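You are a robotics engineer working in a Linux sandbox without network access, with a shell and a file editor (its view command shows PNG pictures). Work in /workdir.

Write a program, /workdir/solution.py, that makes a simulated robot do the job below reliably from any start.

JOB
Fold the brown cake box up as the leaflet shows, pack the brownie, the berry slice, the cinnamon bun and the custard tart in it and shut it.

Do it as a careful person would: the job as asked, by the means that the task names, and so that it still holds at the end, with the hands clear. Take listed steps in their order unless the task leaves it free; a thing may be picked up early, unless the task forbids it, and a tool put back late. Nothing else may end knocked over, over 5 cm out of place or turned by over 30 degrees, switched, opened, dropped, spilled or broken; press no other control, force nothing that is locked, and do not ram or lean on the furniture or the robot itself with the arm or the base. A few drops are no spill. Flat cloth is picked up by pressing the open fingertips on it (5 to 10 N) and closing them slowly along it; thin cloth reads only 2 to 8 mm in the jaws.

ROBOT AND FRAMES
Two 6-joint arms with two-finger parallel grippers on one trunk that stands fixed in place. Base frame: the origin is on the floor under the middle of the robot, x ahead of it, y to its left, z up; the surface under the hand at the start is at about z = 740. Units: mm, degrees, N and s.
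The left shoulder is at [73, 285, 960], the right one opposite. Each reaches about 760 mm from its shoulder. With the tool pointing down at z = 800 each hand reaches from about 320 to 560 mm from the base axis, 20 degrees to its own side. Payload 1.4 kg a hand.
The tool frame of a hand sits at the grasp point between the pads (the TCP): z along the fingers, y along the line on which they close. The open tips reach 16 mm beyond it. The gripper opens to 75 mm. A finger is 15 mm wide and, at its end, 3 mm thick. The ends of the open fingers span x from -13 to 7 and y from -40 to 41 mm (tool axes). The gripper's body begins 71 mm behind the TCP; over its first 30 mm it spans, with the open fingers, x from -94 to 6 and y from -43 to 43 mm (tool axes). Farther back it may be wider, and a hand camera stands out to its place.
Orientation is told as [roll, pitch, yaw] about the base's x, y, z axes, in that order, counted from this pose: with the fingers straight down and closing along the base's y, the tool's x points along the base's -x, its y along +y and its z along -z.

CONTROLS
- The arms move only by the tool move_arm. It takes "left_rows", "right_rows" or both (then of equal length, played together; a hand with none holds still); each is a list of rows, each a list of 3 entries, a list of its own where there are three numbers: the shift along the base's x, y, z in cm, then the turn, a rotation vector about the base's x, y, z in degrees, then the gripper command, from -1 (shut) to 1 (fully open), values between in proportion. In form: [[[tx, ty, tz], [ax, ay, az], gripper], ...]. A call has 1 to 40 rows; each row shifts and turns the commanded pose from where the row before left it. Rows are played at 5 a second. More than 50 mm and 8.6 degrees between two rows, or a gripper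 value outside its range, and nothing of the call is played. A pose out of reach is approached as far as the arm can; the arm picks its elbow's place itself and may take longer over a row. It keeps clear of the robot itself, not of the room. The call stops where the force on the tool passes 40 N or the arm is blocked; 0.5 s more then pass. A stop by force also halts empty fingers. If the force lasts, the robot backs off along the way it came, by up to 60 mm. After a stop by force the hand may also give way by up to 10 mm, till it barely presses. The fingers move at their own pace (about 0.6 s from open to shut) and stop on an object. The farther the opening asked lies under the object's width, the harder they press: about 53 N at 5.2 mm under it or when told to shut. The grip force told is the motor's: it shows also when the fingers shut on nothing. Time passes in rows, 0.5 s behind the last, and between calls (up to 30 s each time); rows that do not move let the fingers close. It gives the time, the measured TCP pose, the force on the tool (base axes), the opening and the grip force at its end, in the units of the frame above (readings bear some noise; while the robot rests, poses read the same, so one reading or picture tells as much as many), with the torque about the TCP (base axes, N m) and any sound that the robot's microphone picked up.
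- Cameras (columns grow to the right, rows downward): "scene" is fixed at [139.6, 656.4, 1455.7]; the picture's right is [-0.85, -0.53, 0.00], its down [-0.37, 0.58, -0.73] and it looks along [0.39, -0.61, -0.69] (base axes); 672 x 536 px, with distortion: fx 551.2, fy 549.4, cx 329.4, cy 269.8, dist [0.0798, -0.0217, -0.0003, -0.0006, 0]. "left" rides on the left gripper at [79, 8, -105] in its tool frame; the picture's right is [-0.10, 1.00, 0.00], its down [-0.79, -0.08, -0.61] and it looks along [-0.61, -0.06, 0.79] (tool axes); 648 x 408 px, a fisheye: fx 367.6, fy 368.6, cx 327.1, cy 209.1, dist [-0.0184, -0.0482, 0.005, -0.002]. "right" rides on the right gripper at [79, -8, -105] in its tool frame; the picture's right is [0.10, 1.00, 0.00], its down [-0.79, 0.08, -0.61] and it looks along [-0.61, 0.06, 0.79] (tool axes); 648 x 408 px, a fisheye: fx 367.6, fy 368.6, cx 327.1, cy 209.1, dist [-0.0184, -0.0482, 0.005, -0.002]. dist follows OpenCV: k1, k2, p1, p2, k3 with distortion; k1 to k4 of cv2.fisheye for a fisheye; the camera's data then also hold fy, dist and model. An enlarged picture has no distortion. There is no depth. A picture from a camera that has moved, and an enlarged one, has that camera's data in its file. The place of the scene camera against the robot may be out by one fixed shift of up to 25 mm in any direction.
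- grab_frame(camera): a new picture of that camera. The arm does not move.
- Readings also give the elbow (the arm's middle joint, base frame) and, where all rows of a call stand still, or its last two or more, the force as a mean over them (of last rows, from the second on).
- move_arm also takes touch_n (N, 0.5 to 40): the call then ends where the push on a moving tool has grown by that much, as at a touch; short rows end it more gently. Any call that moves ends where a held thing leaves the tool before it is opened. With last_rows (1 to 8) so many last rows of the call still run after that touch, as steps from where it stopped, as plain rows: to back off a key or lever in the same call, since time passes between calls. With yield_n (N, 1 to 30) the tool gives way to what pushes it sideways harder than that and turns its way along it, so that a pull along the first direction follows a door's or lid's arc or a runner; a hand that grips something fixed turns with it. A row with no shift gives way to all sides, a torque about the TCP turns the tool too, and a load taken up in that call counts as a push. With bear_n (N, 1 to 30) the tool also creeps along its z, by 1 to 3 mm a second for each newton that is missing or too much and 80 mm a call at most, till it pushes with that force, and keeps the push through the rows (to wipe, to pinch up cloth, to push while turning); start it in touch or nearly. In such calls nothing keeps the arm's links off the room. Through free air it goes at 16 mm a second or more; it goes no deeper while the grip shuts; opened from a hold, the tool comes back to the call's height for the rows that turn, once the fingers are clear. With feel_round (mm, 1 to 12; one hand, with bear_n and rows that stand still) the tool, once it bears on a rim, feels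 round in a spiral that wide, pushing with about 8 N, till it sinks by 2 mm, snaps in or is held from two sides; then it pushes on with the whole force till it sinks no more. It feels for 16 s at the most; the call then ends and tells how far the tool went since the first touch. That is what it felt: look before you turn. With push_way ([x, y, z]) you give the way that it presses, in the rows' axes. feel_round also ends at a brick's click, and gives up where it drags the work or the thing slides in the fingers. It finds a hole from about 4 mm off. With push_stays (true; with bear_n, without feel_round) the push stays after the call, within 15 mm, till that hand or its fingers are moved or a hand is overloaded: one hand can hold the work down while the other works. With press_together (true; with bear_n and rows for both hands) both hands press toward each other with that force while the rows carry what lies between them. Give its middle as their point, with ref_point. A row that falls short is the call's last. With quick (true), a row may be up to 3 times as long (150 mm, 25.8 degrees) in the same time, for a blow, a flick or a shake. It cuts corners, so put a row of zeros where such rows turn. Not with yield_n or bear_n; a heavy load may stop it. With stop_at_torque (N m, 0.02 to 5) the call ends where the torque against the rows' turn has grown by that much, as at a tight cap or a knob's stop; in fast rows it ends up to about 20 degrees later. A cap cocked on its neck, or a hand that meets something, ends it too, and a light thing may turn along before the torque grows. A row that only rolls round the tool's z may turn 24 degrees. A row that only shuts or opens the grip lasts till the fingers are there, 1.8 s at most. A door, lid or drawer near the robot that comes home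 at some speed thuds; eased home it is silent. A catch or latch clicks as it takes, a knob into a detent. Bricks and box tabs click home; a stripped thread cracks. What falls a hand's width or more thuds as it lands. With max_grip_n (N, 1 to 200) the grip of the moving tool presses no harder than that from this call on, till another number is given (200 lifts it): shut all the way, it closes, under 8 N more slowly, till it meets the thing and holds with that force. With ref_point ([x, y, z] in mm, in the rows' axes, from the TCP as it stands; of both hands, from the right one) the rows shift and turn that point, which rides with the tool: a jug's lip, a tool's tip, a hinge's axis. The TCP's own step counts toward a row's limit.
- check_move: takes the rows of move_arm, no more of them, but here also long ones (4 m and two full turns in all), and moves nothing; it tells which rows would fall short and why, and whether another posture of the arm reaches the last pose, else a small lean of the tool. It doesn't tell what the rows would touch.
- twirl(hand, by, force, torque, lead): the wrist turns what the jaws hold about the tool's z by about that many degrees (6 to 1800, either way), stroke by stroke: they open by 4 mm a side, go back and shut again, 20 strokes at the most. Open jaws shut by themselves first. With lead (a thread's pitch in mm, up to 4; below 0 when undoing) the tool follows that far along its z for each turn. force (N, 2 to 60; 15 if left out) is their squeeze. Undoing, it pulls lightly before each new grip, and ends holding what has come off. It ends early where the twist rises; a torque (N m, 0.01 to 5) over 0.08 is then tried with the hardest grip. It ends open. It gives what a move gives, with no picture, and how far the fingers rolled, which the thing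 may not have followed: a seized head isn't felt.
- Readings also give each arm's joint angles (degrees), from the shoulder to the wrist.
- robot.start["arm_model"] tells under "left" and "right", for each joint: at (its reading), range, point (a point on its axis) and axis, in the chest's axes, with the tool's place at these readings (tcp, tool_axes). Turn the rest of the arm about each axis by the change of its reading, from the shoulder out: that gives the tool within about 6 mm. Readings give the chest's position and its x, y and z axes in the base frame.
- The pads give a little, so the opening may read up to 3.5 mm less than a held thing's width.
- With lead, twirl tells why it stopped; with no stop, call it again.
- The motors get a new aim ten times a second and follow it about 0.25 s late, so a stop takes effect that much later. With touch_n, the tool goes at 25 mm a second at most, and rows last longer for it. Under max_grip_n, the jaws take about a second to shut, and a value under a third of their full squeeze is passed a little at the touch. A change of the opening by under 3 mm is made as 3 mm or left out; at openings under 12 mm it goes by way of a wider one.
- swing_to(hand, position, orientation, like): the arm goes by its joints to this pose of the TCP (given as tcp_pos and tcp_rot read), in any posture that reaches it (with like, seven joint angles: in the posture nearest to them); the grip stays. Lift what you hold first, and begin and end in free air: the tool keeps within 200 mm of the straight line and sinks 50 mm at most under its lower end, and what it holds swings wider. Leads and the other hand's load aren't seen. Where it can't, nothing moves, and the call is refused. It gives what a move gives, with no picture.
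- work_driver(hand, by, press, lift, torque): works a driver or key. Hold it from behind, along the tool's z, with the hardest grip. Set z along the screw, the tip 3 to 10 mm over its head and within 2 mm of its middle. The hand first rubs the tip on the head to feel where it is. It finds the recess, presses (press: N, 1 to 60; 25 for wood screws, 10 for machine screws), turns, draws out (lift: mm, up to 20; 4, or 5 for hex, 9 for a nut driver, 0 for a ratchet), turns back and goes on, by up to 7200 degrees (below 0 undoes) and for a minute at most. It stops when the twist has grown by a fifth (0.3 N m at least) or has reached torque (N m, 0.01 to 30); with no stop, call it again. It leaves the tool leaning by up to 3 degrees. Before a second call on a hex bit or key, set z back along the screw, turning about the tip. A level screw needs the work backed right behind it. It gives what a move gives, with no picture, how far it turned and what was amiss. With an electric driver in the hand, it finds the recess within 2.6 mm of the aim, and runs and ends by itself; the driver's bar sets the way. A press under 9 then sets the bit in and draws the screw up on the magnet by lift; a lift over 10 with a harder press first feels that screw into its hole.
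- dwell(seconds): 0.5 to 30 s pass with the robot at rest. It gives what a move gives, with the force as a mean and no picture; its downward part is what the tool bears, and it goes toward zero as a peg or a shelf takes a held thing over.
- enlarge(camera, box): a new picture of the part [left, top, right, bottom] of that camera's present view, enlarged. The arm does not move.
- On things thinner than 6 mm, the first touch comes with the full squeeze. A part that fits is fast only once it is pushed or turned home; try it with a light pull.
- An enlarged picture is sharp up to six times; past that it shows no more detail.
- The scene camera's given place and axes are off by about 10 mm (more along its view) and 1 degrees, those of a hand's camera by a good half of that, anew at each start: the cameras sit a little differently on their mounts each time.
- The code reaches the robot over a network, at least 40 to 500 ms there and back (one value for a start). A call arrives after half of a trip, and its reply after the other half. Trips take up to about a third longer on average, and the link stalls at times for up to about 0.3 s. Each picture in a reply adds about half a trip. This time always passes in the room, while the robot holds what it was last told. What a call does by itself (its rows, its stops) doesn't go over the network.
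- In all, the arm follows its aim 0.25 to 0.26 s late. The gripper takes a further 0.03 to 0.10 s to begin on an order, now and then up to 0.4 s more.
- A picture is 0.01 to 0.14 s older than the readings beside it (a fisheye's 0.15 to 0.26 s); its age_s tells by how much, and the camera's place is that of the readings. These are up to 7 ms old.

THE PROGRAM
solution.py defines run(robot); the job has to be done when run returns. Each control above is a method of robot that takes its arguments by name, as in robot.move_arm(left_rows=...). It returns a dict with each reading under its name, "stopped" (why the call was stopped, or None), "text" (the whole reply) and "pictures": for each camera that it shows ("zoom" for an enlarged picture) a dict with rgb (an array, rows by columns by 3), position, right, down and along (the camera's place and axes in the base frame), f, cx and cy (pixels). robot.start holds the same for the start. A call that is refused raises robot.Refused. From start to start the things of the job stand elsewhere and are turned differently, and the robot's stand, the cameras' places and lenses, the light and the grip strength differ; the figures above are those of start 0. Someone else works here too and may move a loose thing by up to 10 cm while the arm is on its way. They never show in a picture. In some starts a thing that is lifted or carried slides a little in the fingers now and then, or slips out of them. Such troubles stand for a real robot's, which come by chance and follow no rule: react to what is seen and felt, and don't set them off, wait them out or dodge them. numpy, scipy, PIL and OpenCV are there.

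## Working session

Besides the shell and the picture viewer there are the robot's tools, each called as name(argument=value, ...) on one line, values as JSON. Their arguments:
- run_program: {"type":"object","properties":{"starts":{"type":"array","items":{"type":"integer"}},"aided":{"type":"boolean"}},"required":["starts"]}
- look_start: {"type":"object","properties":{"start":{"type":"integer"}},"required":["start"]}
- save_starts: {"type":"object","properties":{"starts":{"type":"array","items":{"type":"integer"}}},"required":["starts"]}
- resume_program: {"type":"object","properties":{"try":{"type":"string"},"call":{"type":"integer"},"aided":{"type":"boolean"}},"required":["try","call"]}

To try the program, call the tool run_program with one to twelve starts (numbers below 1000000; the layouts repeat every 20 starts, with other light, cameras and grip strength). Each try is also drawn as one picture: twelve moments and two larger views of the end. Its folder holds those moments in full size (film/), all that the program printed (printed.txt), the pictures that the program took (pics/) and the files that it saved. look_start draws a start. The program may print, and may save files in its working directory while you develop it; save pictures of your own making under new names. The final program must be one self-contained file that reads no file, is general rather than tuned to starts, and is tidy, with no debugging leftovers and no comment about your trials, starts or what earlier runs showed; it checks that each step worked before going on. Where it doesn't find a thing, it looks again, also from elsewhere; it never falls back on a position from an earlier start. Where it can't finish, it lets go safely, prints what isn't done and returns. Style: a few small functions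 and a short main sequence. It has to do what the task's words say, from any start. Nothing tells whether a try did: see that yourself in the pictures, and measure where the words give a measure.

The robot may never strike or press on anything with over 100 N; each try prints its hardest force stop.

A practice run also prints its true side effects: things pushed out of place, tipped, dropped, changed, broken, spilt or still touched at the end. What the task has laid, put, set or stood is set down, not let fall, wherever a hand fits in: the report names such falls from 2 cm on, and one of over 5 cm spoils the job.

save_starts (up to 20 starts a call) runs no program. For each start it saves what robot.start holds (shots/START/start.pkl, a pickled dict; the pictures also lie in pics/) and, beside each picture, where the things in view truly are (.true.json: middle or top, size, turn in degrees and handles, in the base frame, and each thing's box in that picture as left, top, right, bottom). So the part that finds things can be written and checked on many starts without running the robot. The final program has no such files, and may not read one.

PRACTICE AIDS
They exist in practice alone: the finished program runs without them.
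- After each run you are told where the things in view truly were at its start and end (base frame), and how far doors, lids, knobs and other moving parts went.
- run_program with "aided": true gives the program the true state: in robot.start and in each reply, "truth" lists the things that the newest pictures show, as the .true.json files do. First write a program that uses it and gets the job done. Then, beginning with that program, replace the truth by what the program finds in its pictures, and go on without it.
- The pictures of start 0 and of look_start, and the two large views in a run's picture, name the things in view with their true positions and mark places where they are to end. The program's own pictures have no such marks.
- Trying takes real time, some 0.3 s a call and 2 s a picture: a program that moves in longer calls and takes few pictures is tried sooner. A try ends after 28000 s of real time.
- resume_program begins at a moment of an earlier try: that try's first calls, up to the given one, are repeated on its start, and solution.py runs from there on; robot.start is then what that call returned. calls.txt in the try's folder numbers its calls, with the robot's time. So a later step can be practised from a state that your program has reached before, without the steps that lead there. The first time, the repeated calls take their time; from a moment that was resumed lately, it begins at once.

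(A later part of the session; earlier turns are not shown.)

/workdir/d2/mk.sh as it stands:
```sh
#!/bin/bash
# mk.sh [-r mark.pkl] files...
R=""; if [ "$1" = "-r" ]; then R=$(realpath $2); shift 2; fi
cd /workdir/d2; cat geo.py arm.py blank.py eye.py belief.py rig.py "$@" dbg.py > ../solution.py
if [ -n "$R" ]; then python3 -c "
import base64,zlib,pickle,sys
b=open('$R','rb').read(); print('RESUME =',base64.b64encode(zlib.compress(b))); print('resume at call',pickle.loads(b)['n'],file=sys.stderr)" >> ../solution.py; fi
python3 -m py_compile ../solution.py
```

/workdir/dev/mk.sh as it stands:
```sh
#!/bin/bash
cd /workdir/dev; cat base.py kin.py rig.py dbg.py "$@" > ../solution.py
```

```bash
cd /workdir; ls d3; wc -l d3/*.py; cat d3/mk.sh
```

```text
arm.py
belief.py
blank.py
carry.py
core.py
dbg.py
e1.py
e2.py
e3.py
eye.py
flaps.py
geo.py
lid.py
mk.sh
off.py
rig.py
shut.py
sides.py
survey.py
   95 d3/arm.py
  130 d3/belief.py
  108 d3/blank.py
   67 d3/carry.py
  236 d3/core.py
   84 d3/dbg.py
   15 d3/e1.py
    9 d3/e2.py
   40 d3/e3.py
   91 d3/eye.py
   87 d3/flaps.py
  109 d3/geo.py
   84 d3/lid.py
   49 d3/off.py
  132 d3/rig.py
   50 d3/shut.py
   88 d3/sides.py
  125 d3/survey.py
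 1599 total
#!/bin/bash
# mk.sh [-r mark.pkl] files...
R=""; if [ "$1" = "-r" ]; then R=$(realpath $2); shift 2; fi
cd /workdir/d3; cat geo.py arm.py blank.py eye.py belief.py rig.py core.py survey.py "$@" dbg.py > ../solution.py
if [ -n "$R" ]; then python3 -c "
import base64,zlib,pickle,sys
b=open('$R','rb').read(); print('RESUME =',base64.b64encode(zlib.compress(b))); print('resume at call',pickle.loads(b)['n'],file=sys.stderr)" >> ../solution.py; fi
python3 -m py_compile ../solution.py
```

```bash
cd /workdir/d3; cat geo.py arm.py blank.py
```

```text
import re
from copy import deepcopy
from functools import partial
from itertools import product

import cv2
import numpy as np
from scipy.spatial.transform import Rotation

X, Y, Z = np.eye(3)
DOWN = np.diag([-1.0, 1.0, -1.0])
inv = np.linalg.inv


def unit(v):
    return np.asarray(v, float) / (np.linalg.norm(v, axis=-1, keepdims=True) + 1e-12)


def pose(p=(0, 0, 0), R=np.eye(3)):
    T = np.eye(4)
    T[:3, :3], T[:3, 3] = R, p
    return T


def rot(axis, deg):
    return cv2.Rodrigues(unit(axis) * np.radians(deg))[0]


def hinge(at, axis, deg):
    """The motion that turns things about a line."""
    R = rot(axis, deg)
    return pose(np.asarray(at, float) - R @ at, R)


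def twist(x):
    """The small motion given by a shift (mm) and a rotation vector (degrees)."""
    return pose(x[:3], cv2.Rodrigues(np.radians(x[3:6]))[0])


def untwist(T):
    return np.r_[T[:3, 3], Rotation.from_matrix(T[:3, :3]).as_rotvec(degrees=True)]


def apply(T, P):
    return np.asarray(P, float) @ T[:3, :3].T + T[:3, 3]


def camera_pose(pic):
    return pose(pic['position'], np.column_stack([pic['right'], pic['down'], pic['along']]))


def project(pic, P):
    """Pixels of points given in a fisheye camera's axes."""
    k, r = pic['dist'], np.hypot(P[..., 0], P[..., 1]) + 1e-9
    t = np.minimum(np.arctan2(r, P[..., 2]), 1.3)
    d = t * (1 + k[0] * t**2 + k[1] * t**4 + k[2] * t**6 + k[3] * t**8)
    return P[..., :2] * (d / r)[..., None] * [pic['f'], pic['fy']] + [pic['cx'], pic['cy']]


def rays(pic, uv):
    """Unit rays, in the camera's axes, through these pixels."""
    t = np.linspace(0, 1.28, 300)
    reach = (project(pic, np.c_[np.sin(t), 0 * t, np.cos(t)])[:, 0] - pic['cx']) / pic['f']
    xy = (np.asarray(uv, float) - [pic['cx'], pic['cy']]) / [pic['f'], pic['fy']]
    r = np.linalg.norm(xy, axis=-1, keepdims=True) + 1e-9
    a = np.interp(r, np.maximum.accumulate(reach), t)
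    return np.concatenate([xy / r * np.sin(a), np.cos(a)], -1)


def sample(img, uv):
    uv = np.asarray(uv, np.float32)
    flat = uv.reshape(len(uv), -1, 2)
    out = cv2.remap(img, flat[..., 0], flat[..., 1], cv2.INTER_LINEAR, borderMode=cv2.BORDER_REPLICATE)
    return out.reshape(uv.shape[:-1] + img.shape[2:])


def along(line, step):
    """Evenly spaced points on a polyline, and its direction at each."""
    pts, ways = [], []
    for a, b in zip(line[:-1], line[1:]):
        n = max(1, round(np.linalg.norm(b - a) / step))
        pts += [a + (b - a) * (i + 0.5) / n for i in range(n)]
        ways += [unit(b - a)] * n
    return np.array(pts), np.array(ways)


def image_normals(pic, P, ways):
    uv = project(pic, P)
    t = project(pic, P + 0.1 * ways) - uv
    return uv, t[:, ::-1] * [1, -1] / (np.linalg.norm(t, axis=1, keepdims=True) + 1e-12)


def best_step(response, s):
    """Place and height of the peak in each row, where nearer peaks count for more."""
    i = np.argmax((response * (1 - 0.4 * np.abs(s) / s[-1]))[:, 1:-1], axis=1) + 1
    a, b, c = (response[np.arange(len(i)), i + k] for k in (-1, 0, 1))
    return s[i] + np.clip((a - c) / np.minimum(2 * (a - 2 * b + c), -1e-6), -1, 1), b


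def grown(mask, by):
    """A mask widened by so many cells, or narrowed if that is negative."""
    disc = cv2.getStructuringElement(cv2.MORPH_ELLIPSE, (2 * abs(by) + 1,) * 2)
    return (cv2.dilate if by > 0 else cv2.erode)(mask.astype(np.uint8), disc) > 0


def patches(mask):
    """The connected parts of a mask, the largest first."""
    count, labels = cv2.connectedComponents(mask.astype(np.uint8))
    return sorted((labels == i for i in range(1, count)), key=lambda patch: -patch.sum())


# ---------------------------------------------------------------- the arms

SIDE = {'left': 1, 'right': -1}
OTHER = {'left': 'right', 'right': 'left'}
LOW, HIGH = np.array([-148, -88, 2, -88, 2, -118.0]), np.array([173, 118, 175, 88, 178, 118.0])
STIFFNESS = np.array([4000, 6000, 6000, 350, 330, 200.0])  # N mm a degree
UPPER, FORE, CRANK, WRIST = 264.0, 245.0, 60.0, 74.0
TCP = np.array([44.0, 0, 166.3])


def chain(hand, q):
    """The tool's pose, and a point and the axis of each joint."""
    s, q = SIDE[hand], np.radians(q)
    e = np.array([np.cos(q[0]), -s * np.sin(q[0]), 0])
    n, foot = np.array([-e[1], e[0], 0]), np.array([60.0, 300.0 * s, 960.0])
    upper, fore, crank, d, up = (np.sin(a) * e + np.cos(a) * Z for a in (q[1], q[1] + q[2], q[1] + q[2] - np.pi / 2, q[1:4].sum(), q[1:4].sum() - np.pi / 2))
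    shoulder = foot + 20 * e
    elbow = shoulder + UPPER * upper
    wrist = elbow + FORE * fore + CRANK * crank
    centre, b = wrist + WRIST * d, s * (q[4] - np.pi / 2)
    z = np.cos(b) * d + np.sin(b) * n
    y0 = np.cos(b) * n - np.sin(b) * d
    y, x = np.cos(q[5]) * y0 - s * np.sin(q[5]) * up, -np.cos(q[5]) * up - s * np.sin(q[5]) * y0
    R = np.column_stack([x, y, z])
    return pose(centre + R @ TCP, R), np.array([foot, shoulder, elbow, wrist, centre, centre]), np.array([-s * Z, n, n, n, s * up, -s * z])


def fk(hand, q):
    return chain(hand, q)[0]


def ik(hand, T):
    """The joint angles for a pose of the tool; NaN where it is out of reach."""
    s, R = SIDE[hand], T[:3, :3]
    w = T[:3, 3] - R @ TCP - [60, 300 * s, 960]
    turn = np.arctan2(w[1], w[0])
    e, n = np.array([np.cos(turn), np.sin(turn), 0]), np.array([-np.sin(turn), np.cos(turn), 0])
    pitch, b = np.arctan2(-R[2, 2], R[:, 2] @ e), np.arcsin(np.clip(R[:, 2] @ n, -1, 1))
    pitch += 2 * np.pi * (pitch < -2)
    d, up = np.cos(pitch) * e - np.sin(pitch) * Z, np.sin(pitch) * e + np.cos(pitch) * Z
    r, h = (w - WRIST * d) @ e - 20, w[2] - WRIST * d[2]
    far, fore = np.hypot(r, h), np.hypot(FORE, CRANK)
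    if not 30 < far < UPPER + fore - 1:
        return np.full(6, np.nan)
    a1 = np.arctan2(h, r) + np.arccos((UPPER**2 + far**2 - fore**2) / (2 * UPPER * far))
    a2 = np.arctan2(h - UPPER * np.sin(a1), r - UPPER * np.cos(a1)) - np.arctan2(CRANK, FORE)
    roll = np.arctan2(R[:, 1] @ up, R[:, 1] @ (np.cos(b) * n - np.sin(b) * d))
    return np.degrees([-s * turn, np.pi / 2 - a1, a1 - a2, pitch + a2, np.pi / 2 + s * b, -s * roll])


def torques(hand, q, force, at):
    """Joint torques (N mm) for a force at a point of the tool."""
    T, points, axes = chain(hand, q)
    return np.cross(axes, apply(T, at) - points) @ force


def hand_balls(hand, width):
    """Balls (x, y, z, radius) that cover the gripper, in the tool's frame."""
    finger = np.array([[0, 1.5, 12, 5], [-6, 2.5, 0, 9], [-8, 4, -18, 12], [-6, 9, -40, 14], [-30, 7, -38, 13], [-8, 11, -60, 16], [-38, 10, -60, 15], [-70, 8, -64, 14]])
    half = np.vstack([finger + [0, width / 2, 0, 0], [[x, 28, -88, 24] for x in (-12, -45, -78)]])
    middle = [[-44, 0, z, 33] for z in (-115, -145, -170)] + [[-88, 0, -115, 22], [79, 8 * SIDE[hand], -108, 22], [45, 0, -125, 12], [12, 0, -135, 12]]
    return np.vstack([half, half * [1, -1, 1, 1], middle])


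def balls(hand, q, width):
    """Balls that cover the gripper and the arm, in the base frame."""
    T, (_, shoulder, elbow, wrist, centre, _), axes = chain(hand, q)
    b, up = hand_balls(hand, width), SIDE[hand] * axes[4]
    b[:, :3] = apply(T, b[:, :3])
    links = [centre + 45 * up, (centre + wrist) / 2 + 25 * up, *np.linspace(wrist, elbow, 6), *np.linspace(elbow, shoulder, 5)[1:4]]
    return np.vstack([b, np.c_[links, [36, 34, 40] + [42] * 8]])


def gap(a, b):
    return (np.linalg.norm(a[:, None, :3] - b[None, :, :3], axis=2) - a[:, None, 3] - b[None, :, 3]).min()


def block(low, high, T=np.eye(4)):
    """A block as a solid: nine bounding planes."""
    return np.vstack([np.c_[np.eye(3), np.negative(high)], np.c_[-np.eye(3), low]])[np.arange(9) % 6] @ inv(T)


BODY = [block([-100, -440, 780], [160, 440, 838]), block([0, 245, 838], [115, 355, 1000]), block([0, -355, 838], [115, -245, 1000])]


def clearance(b, solids):
    """The least distance between balls and solids."""
    return ((np.reshape(solids, (-1, 9, 4)) @ np.c_[b[:, :3], np.ones(len(b))].T).max(1) - b[:, 3]).min(initial=999)


def margin(q):
    """Degrees to the nearest end of a joint's range."""
    return np.nan_to_num(np.minimum(q - LOW, HIGH - q).min(), nan=-99)


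# ---------------------------------------------------------------- the box
# The box's frame lies on the table under the middle of its floor: x toward the right side, y toward the lid.

CARD = 3.0


def blank_panels():
    """name: (parent, a point of the crease, the crease's axis, outline) on the flat blank."""
    def both(*half):
        return list(half) + [(-u, v) for u, v in half[::-1]]

    panels = {'floor': (None, None, None, both((86.5, -91.5), (86.5, 91.5))),
              'front': ('floor', (0, -91.5), -X, both((87.9, -142.5), (87.9, -91.5))),
              'rim': ('front', (0, -142.5), -X, both((83.7, -149.5), (83.7, -142.5))),
              'inner': ('rim', (0, -149.5), -X, both((80.9, -198.3), (83.5, -149.5))),
              'back': ('floor', (0, 91.5), X, both((86.6, 91.5), (86.6, 142.8))),
              'lid': ('back', (0, 142.8), X, both((82.8, 142.8), (82.8, 315.8))),
              'tuck': ('lid', (0, 315.8), X, both((77.3, 315.8), (65.9, 358.5)))}
    ear = [(90, 88.3), (135.8, 88.3), (135.8, 127.3), (125.4, 147), (90, 147)]
    wing = [(82.3, 148.9), (91.7, 151), (100.7, 156.6), (108.6, 166.7), (125.5, 196.6), (125.5, 292.4), (82.3, 309.1)]
    for s in (-1, 1):
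        def mirror(outline, t=1):
            return [(s * u, t * v) for u, v in outline][::s * t]

        side = mirror([(86.5, -88.3), (137.7, -88.3), (137.7, 88.3), (86.5, 88.3)])
        panels['side', s] = ('floor', (s * 86.5, 0), -s * Y, side)
        panels['ear', s, -1] = (('side', s), (0, -88.3), -X, mirror(ear, -1))
        panels['ear', s, 1] = (('side', s), (0, 88.3), X, mirror(ear))
        panels['wing', s] = ('lid', (s * 82.3, 0), -s * Y, mirror(wing))
        panels['tab', s] = ('inner', (0, -198.3), -X, mirror([(32.1, -201.3), (63.3, -201.3), (64.8, -198.3), (30.2, -198.3)]))
    return panels


PANELS = blank_panels()


def folded(angles):
    """For each panel the motion that takes it from the flat blank to its place at these crease angles."""
    places = {}
    for name, (parent, at, axis, _) in PANELS.items():
        places[name] = places[parent] @ hinge([*at, CARD / 2], axis, angles.get(name, 0)) if parent else np.eye(4)
    return places


def panel_shape(outline):
    """A panel's bounding planes, and points and directions along its edges."""
    o = np.array(outline + outline[:1], float)
    out = np.array([unit([b[1] - a[1], a[0] - b[0], 0]) for a, b in zip(o, o[1:])])
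    planes = np.vstack([np.c_[out, -(out[:, :2] * o[:-1]).sum(1)], [[0, 0, 1, -CARD]], [[0, 0, -1, 0]] * (9 - len(o))])
    edges = [along(np.c_[o, np.full(len(o), z)], 7) for z in (0, CARD)]
    return planes, np.vstack([e[0] for e in edges]), np.vstack([e[1] for e in edges])


SHAPES = {name: panel_shape(panel[3]) for name, panel in PANELS.items()}
EDGE_OWNER = np.concatenate([[i] * len(shape[1]) for i, shape in enumerate(SHAPES.values())])
EDGE_POINTS, EDGE_WAYS = (np.vstack([shape[k] for shape in SHAPES.values()]) for k in (1, 2))


def cast(places, directions):
    """Distance to the first card that each ray from the origin meets, and a number for the face met."""
    planes = np.array([SHAPES[name][0] @ inv(T) for name, T in places.items()], np.float32)
    slope = np.einsum('nk,pfk->npf', directions.astype(np.float32), planes[..., :3])
    t = -planes[..., 3] / np.where(np.abs(slope) < 1e-9, 1e-9, slope)
    entries = np.where(slope < 0, t, -np.inf)
    near = entries.max(2)
    near[(near > np.where(slope < 0, np.inf, t).min(2)) | (near < 0)] = np.inf
    n, first = np.arange(len(near)), near.argmin(1)
    return near[n, first], np.round(planes[first, entries[n, first].argmax(1), :3] @ [5, 11, 17])


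def edge_points(places, which=slice(None)):
    T = np.array(list(places.values()))[EDGE_OWNER[which]]
    return np.einsum('nij,nj->ni', T[:, :3, :3], EDGE_POINTS[which]) + T[:, :3, 3], np.einsum('nij,nj->ni', T[:, :3, :3], EDGE_WAYS[which])


def family(name):
    """A panel and all that hang on it."""
    return [name] + [n for child, panel in PANELS.items() if panel[0] == name for n in family(child)]


def families(names):
    return [member for name in names for member in family(name)]


def owned_by(names):
    return np.isin(EDGE_OWNER, [list(PANELS).index(name) for name in names])


def visible_edges(pic, places):
    """The edge points that show in a picture: index, pixel, normal, and whether they lie on the box's outline."""
    P, ways = edge_points(places)
    uv, n = image_normals(pic, P, ways)
    rows, cols = pic['rgb'].shape[:2]
    i = np.flatnonzero((uv > 3).all(1) & (uv < [cols - 4, rows - 4]).all(1) & (P[:, 2] > 0.35 * np.linalg.norm(P, axis=1)))
    i = i[pic['clear'][uv[i, 1].astype(int), uv[i, 0].astype(int)]]
    far = np.linalg.norm(P[i], axis=1)
    i = i[cast(places, P[i] / far[:, None])[0] > far - 0.7]
    if not len(i):
        return i, uv[i], n[i], i > 0
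    da, db = (cast(places, rays(pic, uv[i] + s * n[i]))[0] for s in (0.7, -0.7))
    wide = [np.isinf(cast(places, rays(pic, uv[i] + s * n[i]))[0]) for s in (4, -4)]
    outline = (np.isinf(da) & wide[0] & np.isfinite(db)) | (np.isinf(db) & wide[1] & np.isfinite(da))
    n[i[np.isinf(db)]] *= -1
    inside = np.isfinite(da + db) & ~wide[0] & ~wide[1] & (np.abs(np.minimum(da, 1e6) - np.minimum(db, 1e6)) > 8)
    keep = outline | inside
    return i[keep], uv[i[keep]], n[i[keep]], outline[keep]
```

```bash
cd /workdir/d3; cat eye.py belief.py
```

```text
# ---------------------------------------------------------------- seeing

FINGER = [np.array([[6, 22.3, -46], [6.3, 17.8, -36], [5.3, 7.75, -9], [6.4, 2.8, 14]]), np.array([[6.5, 2, 15.3], [6.5, 0.8, 15.3]]),
          np.array([[4.5, 0, 16], [-5, 0, 16], [-18, 0.1, 2], [-37.3, 1.3, -20]])]


def prepare(pic):
    """Adds a picture's brightness and its brownness."""
    rgb = cv2.GaussianBlur(pic['rgb'].astype(np.float32), (0, 0), 0.8)
    pic['grey'], pic['brown'] = rgb.mean(2), rgb[..., 0] - rgb[..., 2]
    return pic


def finger_outline(width):
    parts = [along(line, step) for line, step in zip(FINGER, (3, 0.3, 2.5))]
    P, ways = np.vstack([p[0] for p in parts]) + [0, width / 2, 0], np.vstack([p[1] for p in parts])
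    return np.vstack([P, P * [1, -1, 1]]), np.vstack([-ways, ways * [1, -1, 1]])


def solve(residuals, x, information, rounds=2, soft=1.0):
    """Robust Gauss-Newton steps on residuals(x), with x expected near zero; gives x and its information."""
    for _ in range(rounds):
        r = residuals(x)
        J = np.column_stack([(residuals(x + d) - r) * 100 for d in np.eye(len(x)) / 100])
        step = np.zeros(len(x))
        for _ in range(6):
            w = 1 / (1 + ((r + J @ step) / soft)**2)
            H = J.T * w @ J * GRAIN / soft**2 + information
            step = -np.linalg.solve(H, J.T @ (w * r) * GRAIN / soft**2 + information @ x)
        x = x + step
    return x, H


GRAIN = 0.3


def camera_in_hand(pic, mount, width):
    """Where the camera truly sits in the tool's frame, from the fingers' outline."""
    P, ways = finger_outline(width)

    def seen(x):
        T = inv(mount @ twist(x))
        return image_normals(pic, apply(T, P), ways @ T[:3, :3].T)

    n = seen(np.zeros(6))[1]
    shifts = np.stack(np.meshgrid(*[np.arange(-21, 22, 1.5)] * 3), -1).reshape(-1, 3)
    uv, light = project(pic, apply(inv(mount), P[::2]) - shifts[:, None]), np.log(cv2.GaussianBlur(pic['grey'], (0, 0), 1.5) + 10)
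    contrast = np.clip(sample(light, uv + 3 * n[::2]) - sample(light, uv - 3 * n[::2]), -0.5, 0.5).sum(1)
    x = np.r_[shifts[contrast.argmax()], 0, 0, 0]
    for reach in (6, 4, 3):
        (uv, n), s = seen(x), np.arange(-reach - 1, reach + 2.0)
        profile = sample(pic['grey'], uv[:, None] + s[:, None] * n[:, None])
        offset, height = best_step(profile[:, 2:] - profile[:, :-2], s[1:-1])
        goal, good = uv + offset[:, None] * n, height > 8
        x, _ = solve(lambda x: ((seen(x)[0] - goal) * n).sum(1)[good], x, np.diag(1 / np.array([8, 8, 8, 0.4, 0.4, 0.4])**2), soft=reach / 10)
    return mount @ twist(x)


def hide_robot(pic, mount, width, arm=()):
    """Marks what the camera's own gripper and the other arm, balls in the camera's axes, leave clear of a picture."""
    covered = np.ones(pic['grey'].shape, np.uint8)
    cv2.circle(covered, (round(pic['cx']), round(pic['cy'])), round(0.94 * pic['f']), 0, -1)
    for *middle, radius in arm:
        if middle[2] > radius:
            cv2.circle(covered, project(pic, np.array(middle)).astype(int).tolist(), int(pic['f'] * radius / np.linalg.norm(middle)), 1, -1)
    finger = np.vstack([FINGER[0], FINGER[2], [[-80, 0, -68], [7, 0, -72], [7, 25, -72], [7, 25, -58]]]) + [0, width / 2, 0]
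    palm = np.array([[x, y, z] for x, z in ((9, -66), (9, -100), (-90, -70)) for y in np.linspace(-45, 45, 7)])
    for part in (finger, finger * [1, -1, 1], palm):
        cv2.fillConvexPoly(covered, cv2.convexHull(project(pic, apply(inv(mount), part)).astype(np.int32)), 1)
    pic['clear'] = ~grown(covered, 3)


def find_edges(pic, places, reach, skip):
    """Looks across each of the box's expected edges for the real one: index, pixel found, normal; and those sought."""
    i, uv, n, outline = visible_edges(pic, places)
    use = (outline | (reach <= 12)) & ~owned_by(skip)[i]
    i, uv, n, outline = i[use], uv[use], n[use], outline[use]
    if not len(i):
        return i, uv, n, i
    s = np.arange(-reach - 3, reach + 4.0)
    at = uv[:, None] + s[:, None] * n[:, None]
    grey, brown = (sum(sample(pic[k], at + d * n[:, None, ::-1] * [1, -1]) for d in (-1.5, 0, 1.5)) / 3 for k in ('grey', 'brown'))
    tint, before, after = brown / (grey + 10), slice(0, -6), slice(6, None)
    drop = (brown[:, 2:-4] - brown[:, 4:-2]) * (tint[:, before] > 0.25) * (tint[:, after] < 0.25) * (grey[:, after] > 0.5 * grey[:, before])
    change = np.abs(grey[:, 2:-4] - grey[:, 4:-2]) * (tint[:, before] > 0.25) * (tint[:, after] > 0.25)
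    offset, height = best_step(np.where(outline[:, None], drop, change), s[3:-3])
    goal = uv + offset[:, None] * n
    good = (height > 5) & (sample(pic['clear'].astype(np.float32), goal)[:] > 0.9)
    return i[good], goal[good], n[good], i


# ---------------------------------------------------------------- what is known

CREASES = [name for name in PANELS if name != 'floor' and name[0] != 'tab']
SLACK = np.array([1.3, 1.3, 1.3, 0.3, 0.3, 0.3])
TABLE = 740.0


class Belief:
    """One Gaussian over the errors of the arms, the box's place and its crease angles."""

    def __init__(self):
        spreads = {'box': [150, 150, 4, 0.2, 0.2, 30], **{name: [0.05] for name in CREASES}}
        for hand in SIDE:
            spreads[hand], spreads[hand, 'slack'] = [1, 1, 1, 2, 2, 2, 5, 5, 3], SLACK
        ends = np.cumsum([len(s) for s in spreads.values()])
        self.at = {name: np.arange(end - len(s), end) for (name, s), end in zip(spreads.items(), ends)}
        self.mean, self.cov = np.zeros(ends[-1]), np.diag(np.concatenate(list(spreads.values()))**2)
        self.mean[self.at['box'][:3]] = 380, 120, TABLE

    def box(self, m=None):
        return twist((self.mean if m is None else m)[self.at['box']])

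    def angles(self, m=None):
        return {name: (self.mean if m is None else m)[self.at[name][0]] for name in CREASES}

    def spread(self, name):
        return np.sqrt(np.diag(self.cov)[self.at[name]])

    def unsure(self):
        return [name for name in CREASES if self.spread(name)[0] > 5]

    def error(self, hand, q):
        """The matrix that gives, from the mean, how far the tool truly lies from its reading at these joint angles."""
        T, points, axes = chain(hand, q)
        A = np.zeros((6, len(self.mean)))
        shift = np.vstack([np.radians(np.cross(axes, T[:3, 3] - points)), np.eye(3)])
        A[:, self.at[hand]] = np.hstack([shift @ T[:3, :3], np.vstack([axes, np.zeros((3, 3))]) @ T[:3, :3]]).T
        A[:, self.at[hand, 'slack']] = np.eye(6)
        return A

    def loosen(self, name, spread, keep=1.0):
        i = self.at[name]
        self.mean[i] *= keep
        self.cov[i] *= keep
        self.cov[:, i] *= keep
        self.cov[i, i] += np.square(spread)

    def expect(self, crease, angle, spread):
        self.loosen(crease, spread, keep=0)
        self.mean[self.at[crease]] = angle

    def places(self, m, camera):
        T = inv(camera(m)) @ self.box(m)
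        return {name: T @ place for name, place in folded(self.angles(m)).items()}

    def fit(self, pic, camera, start, reaches, skip=()):
        """Fits the box's edges to a picture; camera(mean) is its pose. Gives mean, covariance, and the edges matched and sought."""
        x, H = start - self.mean, inv(self.cov)
        for reach in reaches:
            i, goal, n, sought = find_edges(pic, self.places(self.mean + x, camera), reach, skip)

            def residuals(x):
                return ((project(pic, edge_points(self.places(self.mean + x, camera), i)[0]) - goal) * n).sum(1)

            if len(i) < 10:
                return self.mean, self.cov, i[:0], sought
            x, H = solve(residuals, x, inv(self.cov), rounds=1, soft=max(reach / 5, 0.7))
        return self.mean + x, inv(H), i[np.abs(residuals(x)) < 1.2], sought

    def search(self, pic, camera, span):
        """The mean with the box shifted and turned to where its outline best parts brown from not brown."""
        places, view = self.places(self.mean, camera), inv(camera(self.mean))
        P, ways = edge_points(places, slice(None, None, 9))
        P = np.vstack([P + s * unit(np.cross(ways, P)) for s in (-11, 11)])
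        card = np.isfinite(cast(places, unit(P))[0])
        P, weight = apply(inv(places['floor']), P), np.where(card, 1 / card.sum(), -0.7 / (~card).sum())
        tint = pic['brown'] / (pic['grey'] + 10)
        score = np.where(pic['clear'], np.where((tint > 0.25) & (tint < 0.9), 1, -1), 0).astype(np.float32)
        score = np.pad(cv2.GaussianBlur(score, (0, 0), 3), 1)
        shifts = np.stack(np.meshgrid(*[np.arange(-span, span + 1, 10.0)] * 2, [0]), -1).reshape(-1, 3)
        best = (-np.inf, None)
        for turn in range(-48, 49, 4):
            m = self.mean.copy()
            m[self.at['box'][5]] += turn
            fits = sample(score, project(pic, apply(view, apply(self.box(m), P) + shifts[:, None])) + 1) @ weight
            m[self.at['box'][:3]] += shifts[fits.argmax()]
            best = max(best, (fits.max(), m), key=lambda b: b[0])
        return best[1]

    def scan(self, pic, camera, mean, creases):
        """The mean with these creases at the angles that best explain what is brown and how it is shaded."""
        at = [self.at[crease][0] for crease in creases]
        spreads = np.sqrt(self.cov[at, at])
        tried = np.array(list(product(*[np.linspace(-2, 2, 2 * int(spread / 3) + 3) for spread in spreads])))
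        means = np.tile(mean, (len(tried), 1))
        means[:, at] = self.mean[at] + tried * spreads
        options, moving = [self.places(m, camera) for m in means], owned_by(families(creases))
        uv = np.vstack([project(pic, edge_points(places, moving)[0][::3]) for places in options])
        swept = cv2.fillConvexPoly(np.zeros(pic['grey'].shape, np.uint8), cv2.convexHull(uv.astype(np.int32)), 1)
        rows, cols = np.nonzero(grown(swept, 4) & pic['clear'])
        if len(rows) < 200:
            return mean
        rows, cols = np.random.default_rng(0).permutation(np.c_[rows, cols])[:2500].T
        sight, light = rays(pic, np.c_[cols, rows]), np.log(pic['grey'][rows, cols] + 10)
        brown, costs = pic['brown'][rows, cols] > 0.25 * (pic['grey'][rows, cols] + 10), 2 * (tried**2).sum(1)
        for i, places in enumerate(options):
            far, face = cast(places, sight)
            card = np.isfinite(far)
            shades = [light[card & brown & (face == f)] for f in np.unique(face[card & brown])]
            costs[i] += (card != brown).sum() + sum(np.minimum(np.abs(s - np.median(s)), 0.4).sum() * 2 for s in shades)
        return means[costs.argmin()]

    def update(self, pic, camera, span):
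        """Takes in a picture, in which the box may lie that far from where it is expected. False if the box is not found."""
        self.loosen('box', np.array([1, 1, 0, 0, 0, 0.2]) * span)
        unsure, start = self.unsure(), self.search(pic, camera, span) if span else self.mean
        fit = self.fit(pic, camera, start, (40, 25, 12, 6, 3) if self.spread('box')[0] > 5 else (20, 12, 6, 3), families(unsure))
        mean = fit[0]
        for i in range(0, len(unsure), 2):
            mean = self.scan(pic, camera, mean, unsure[i:i + 2])
        if unsure:
            fit = _, _, matched, sought = self.fit(pic, camera, mean, (14, 8, 5, 3))
            missed = [c for c in unsure if owned_by(family(c))[matched].sum() < max(5, 0.4 * owned_by(family(c))[sought].sum())]
            if missed:
                fit = self.fit(pic, camera, fit[0], (6, 3), families(missed))
        self.mean, self.cov, matched, sought = fit
        self.score = len(matched), len(sought)  # DEBUG
        return len(matched) > max(25, 0.5 * len(sought))
```

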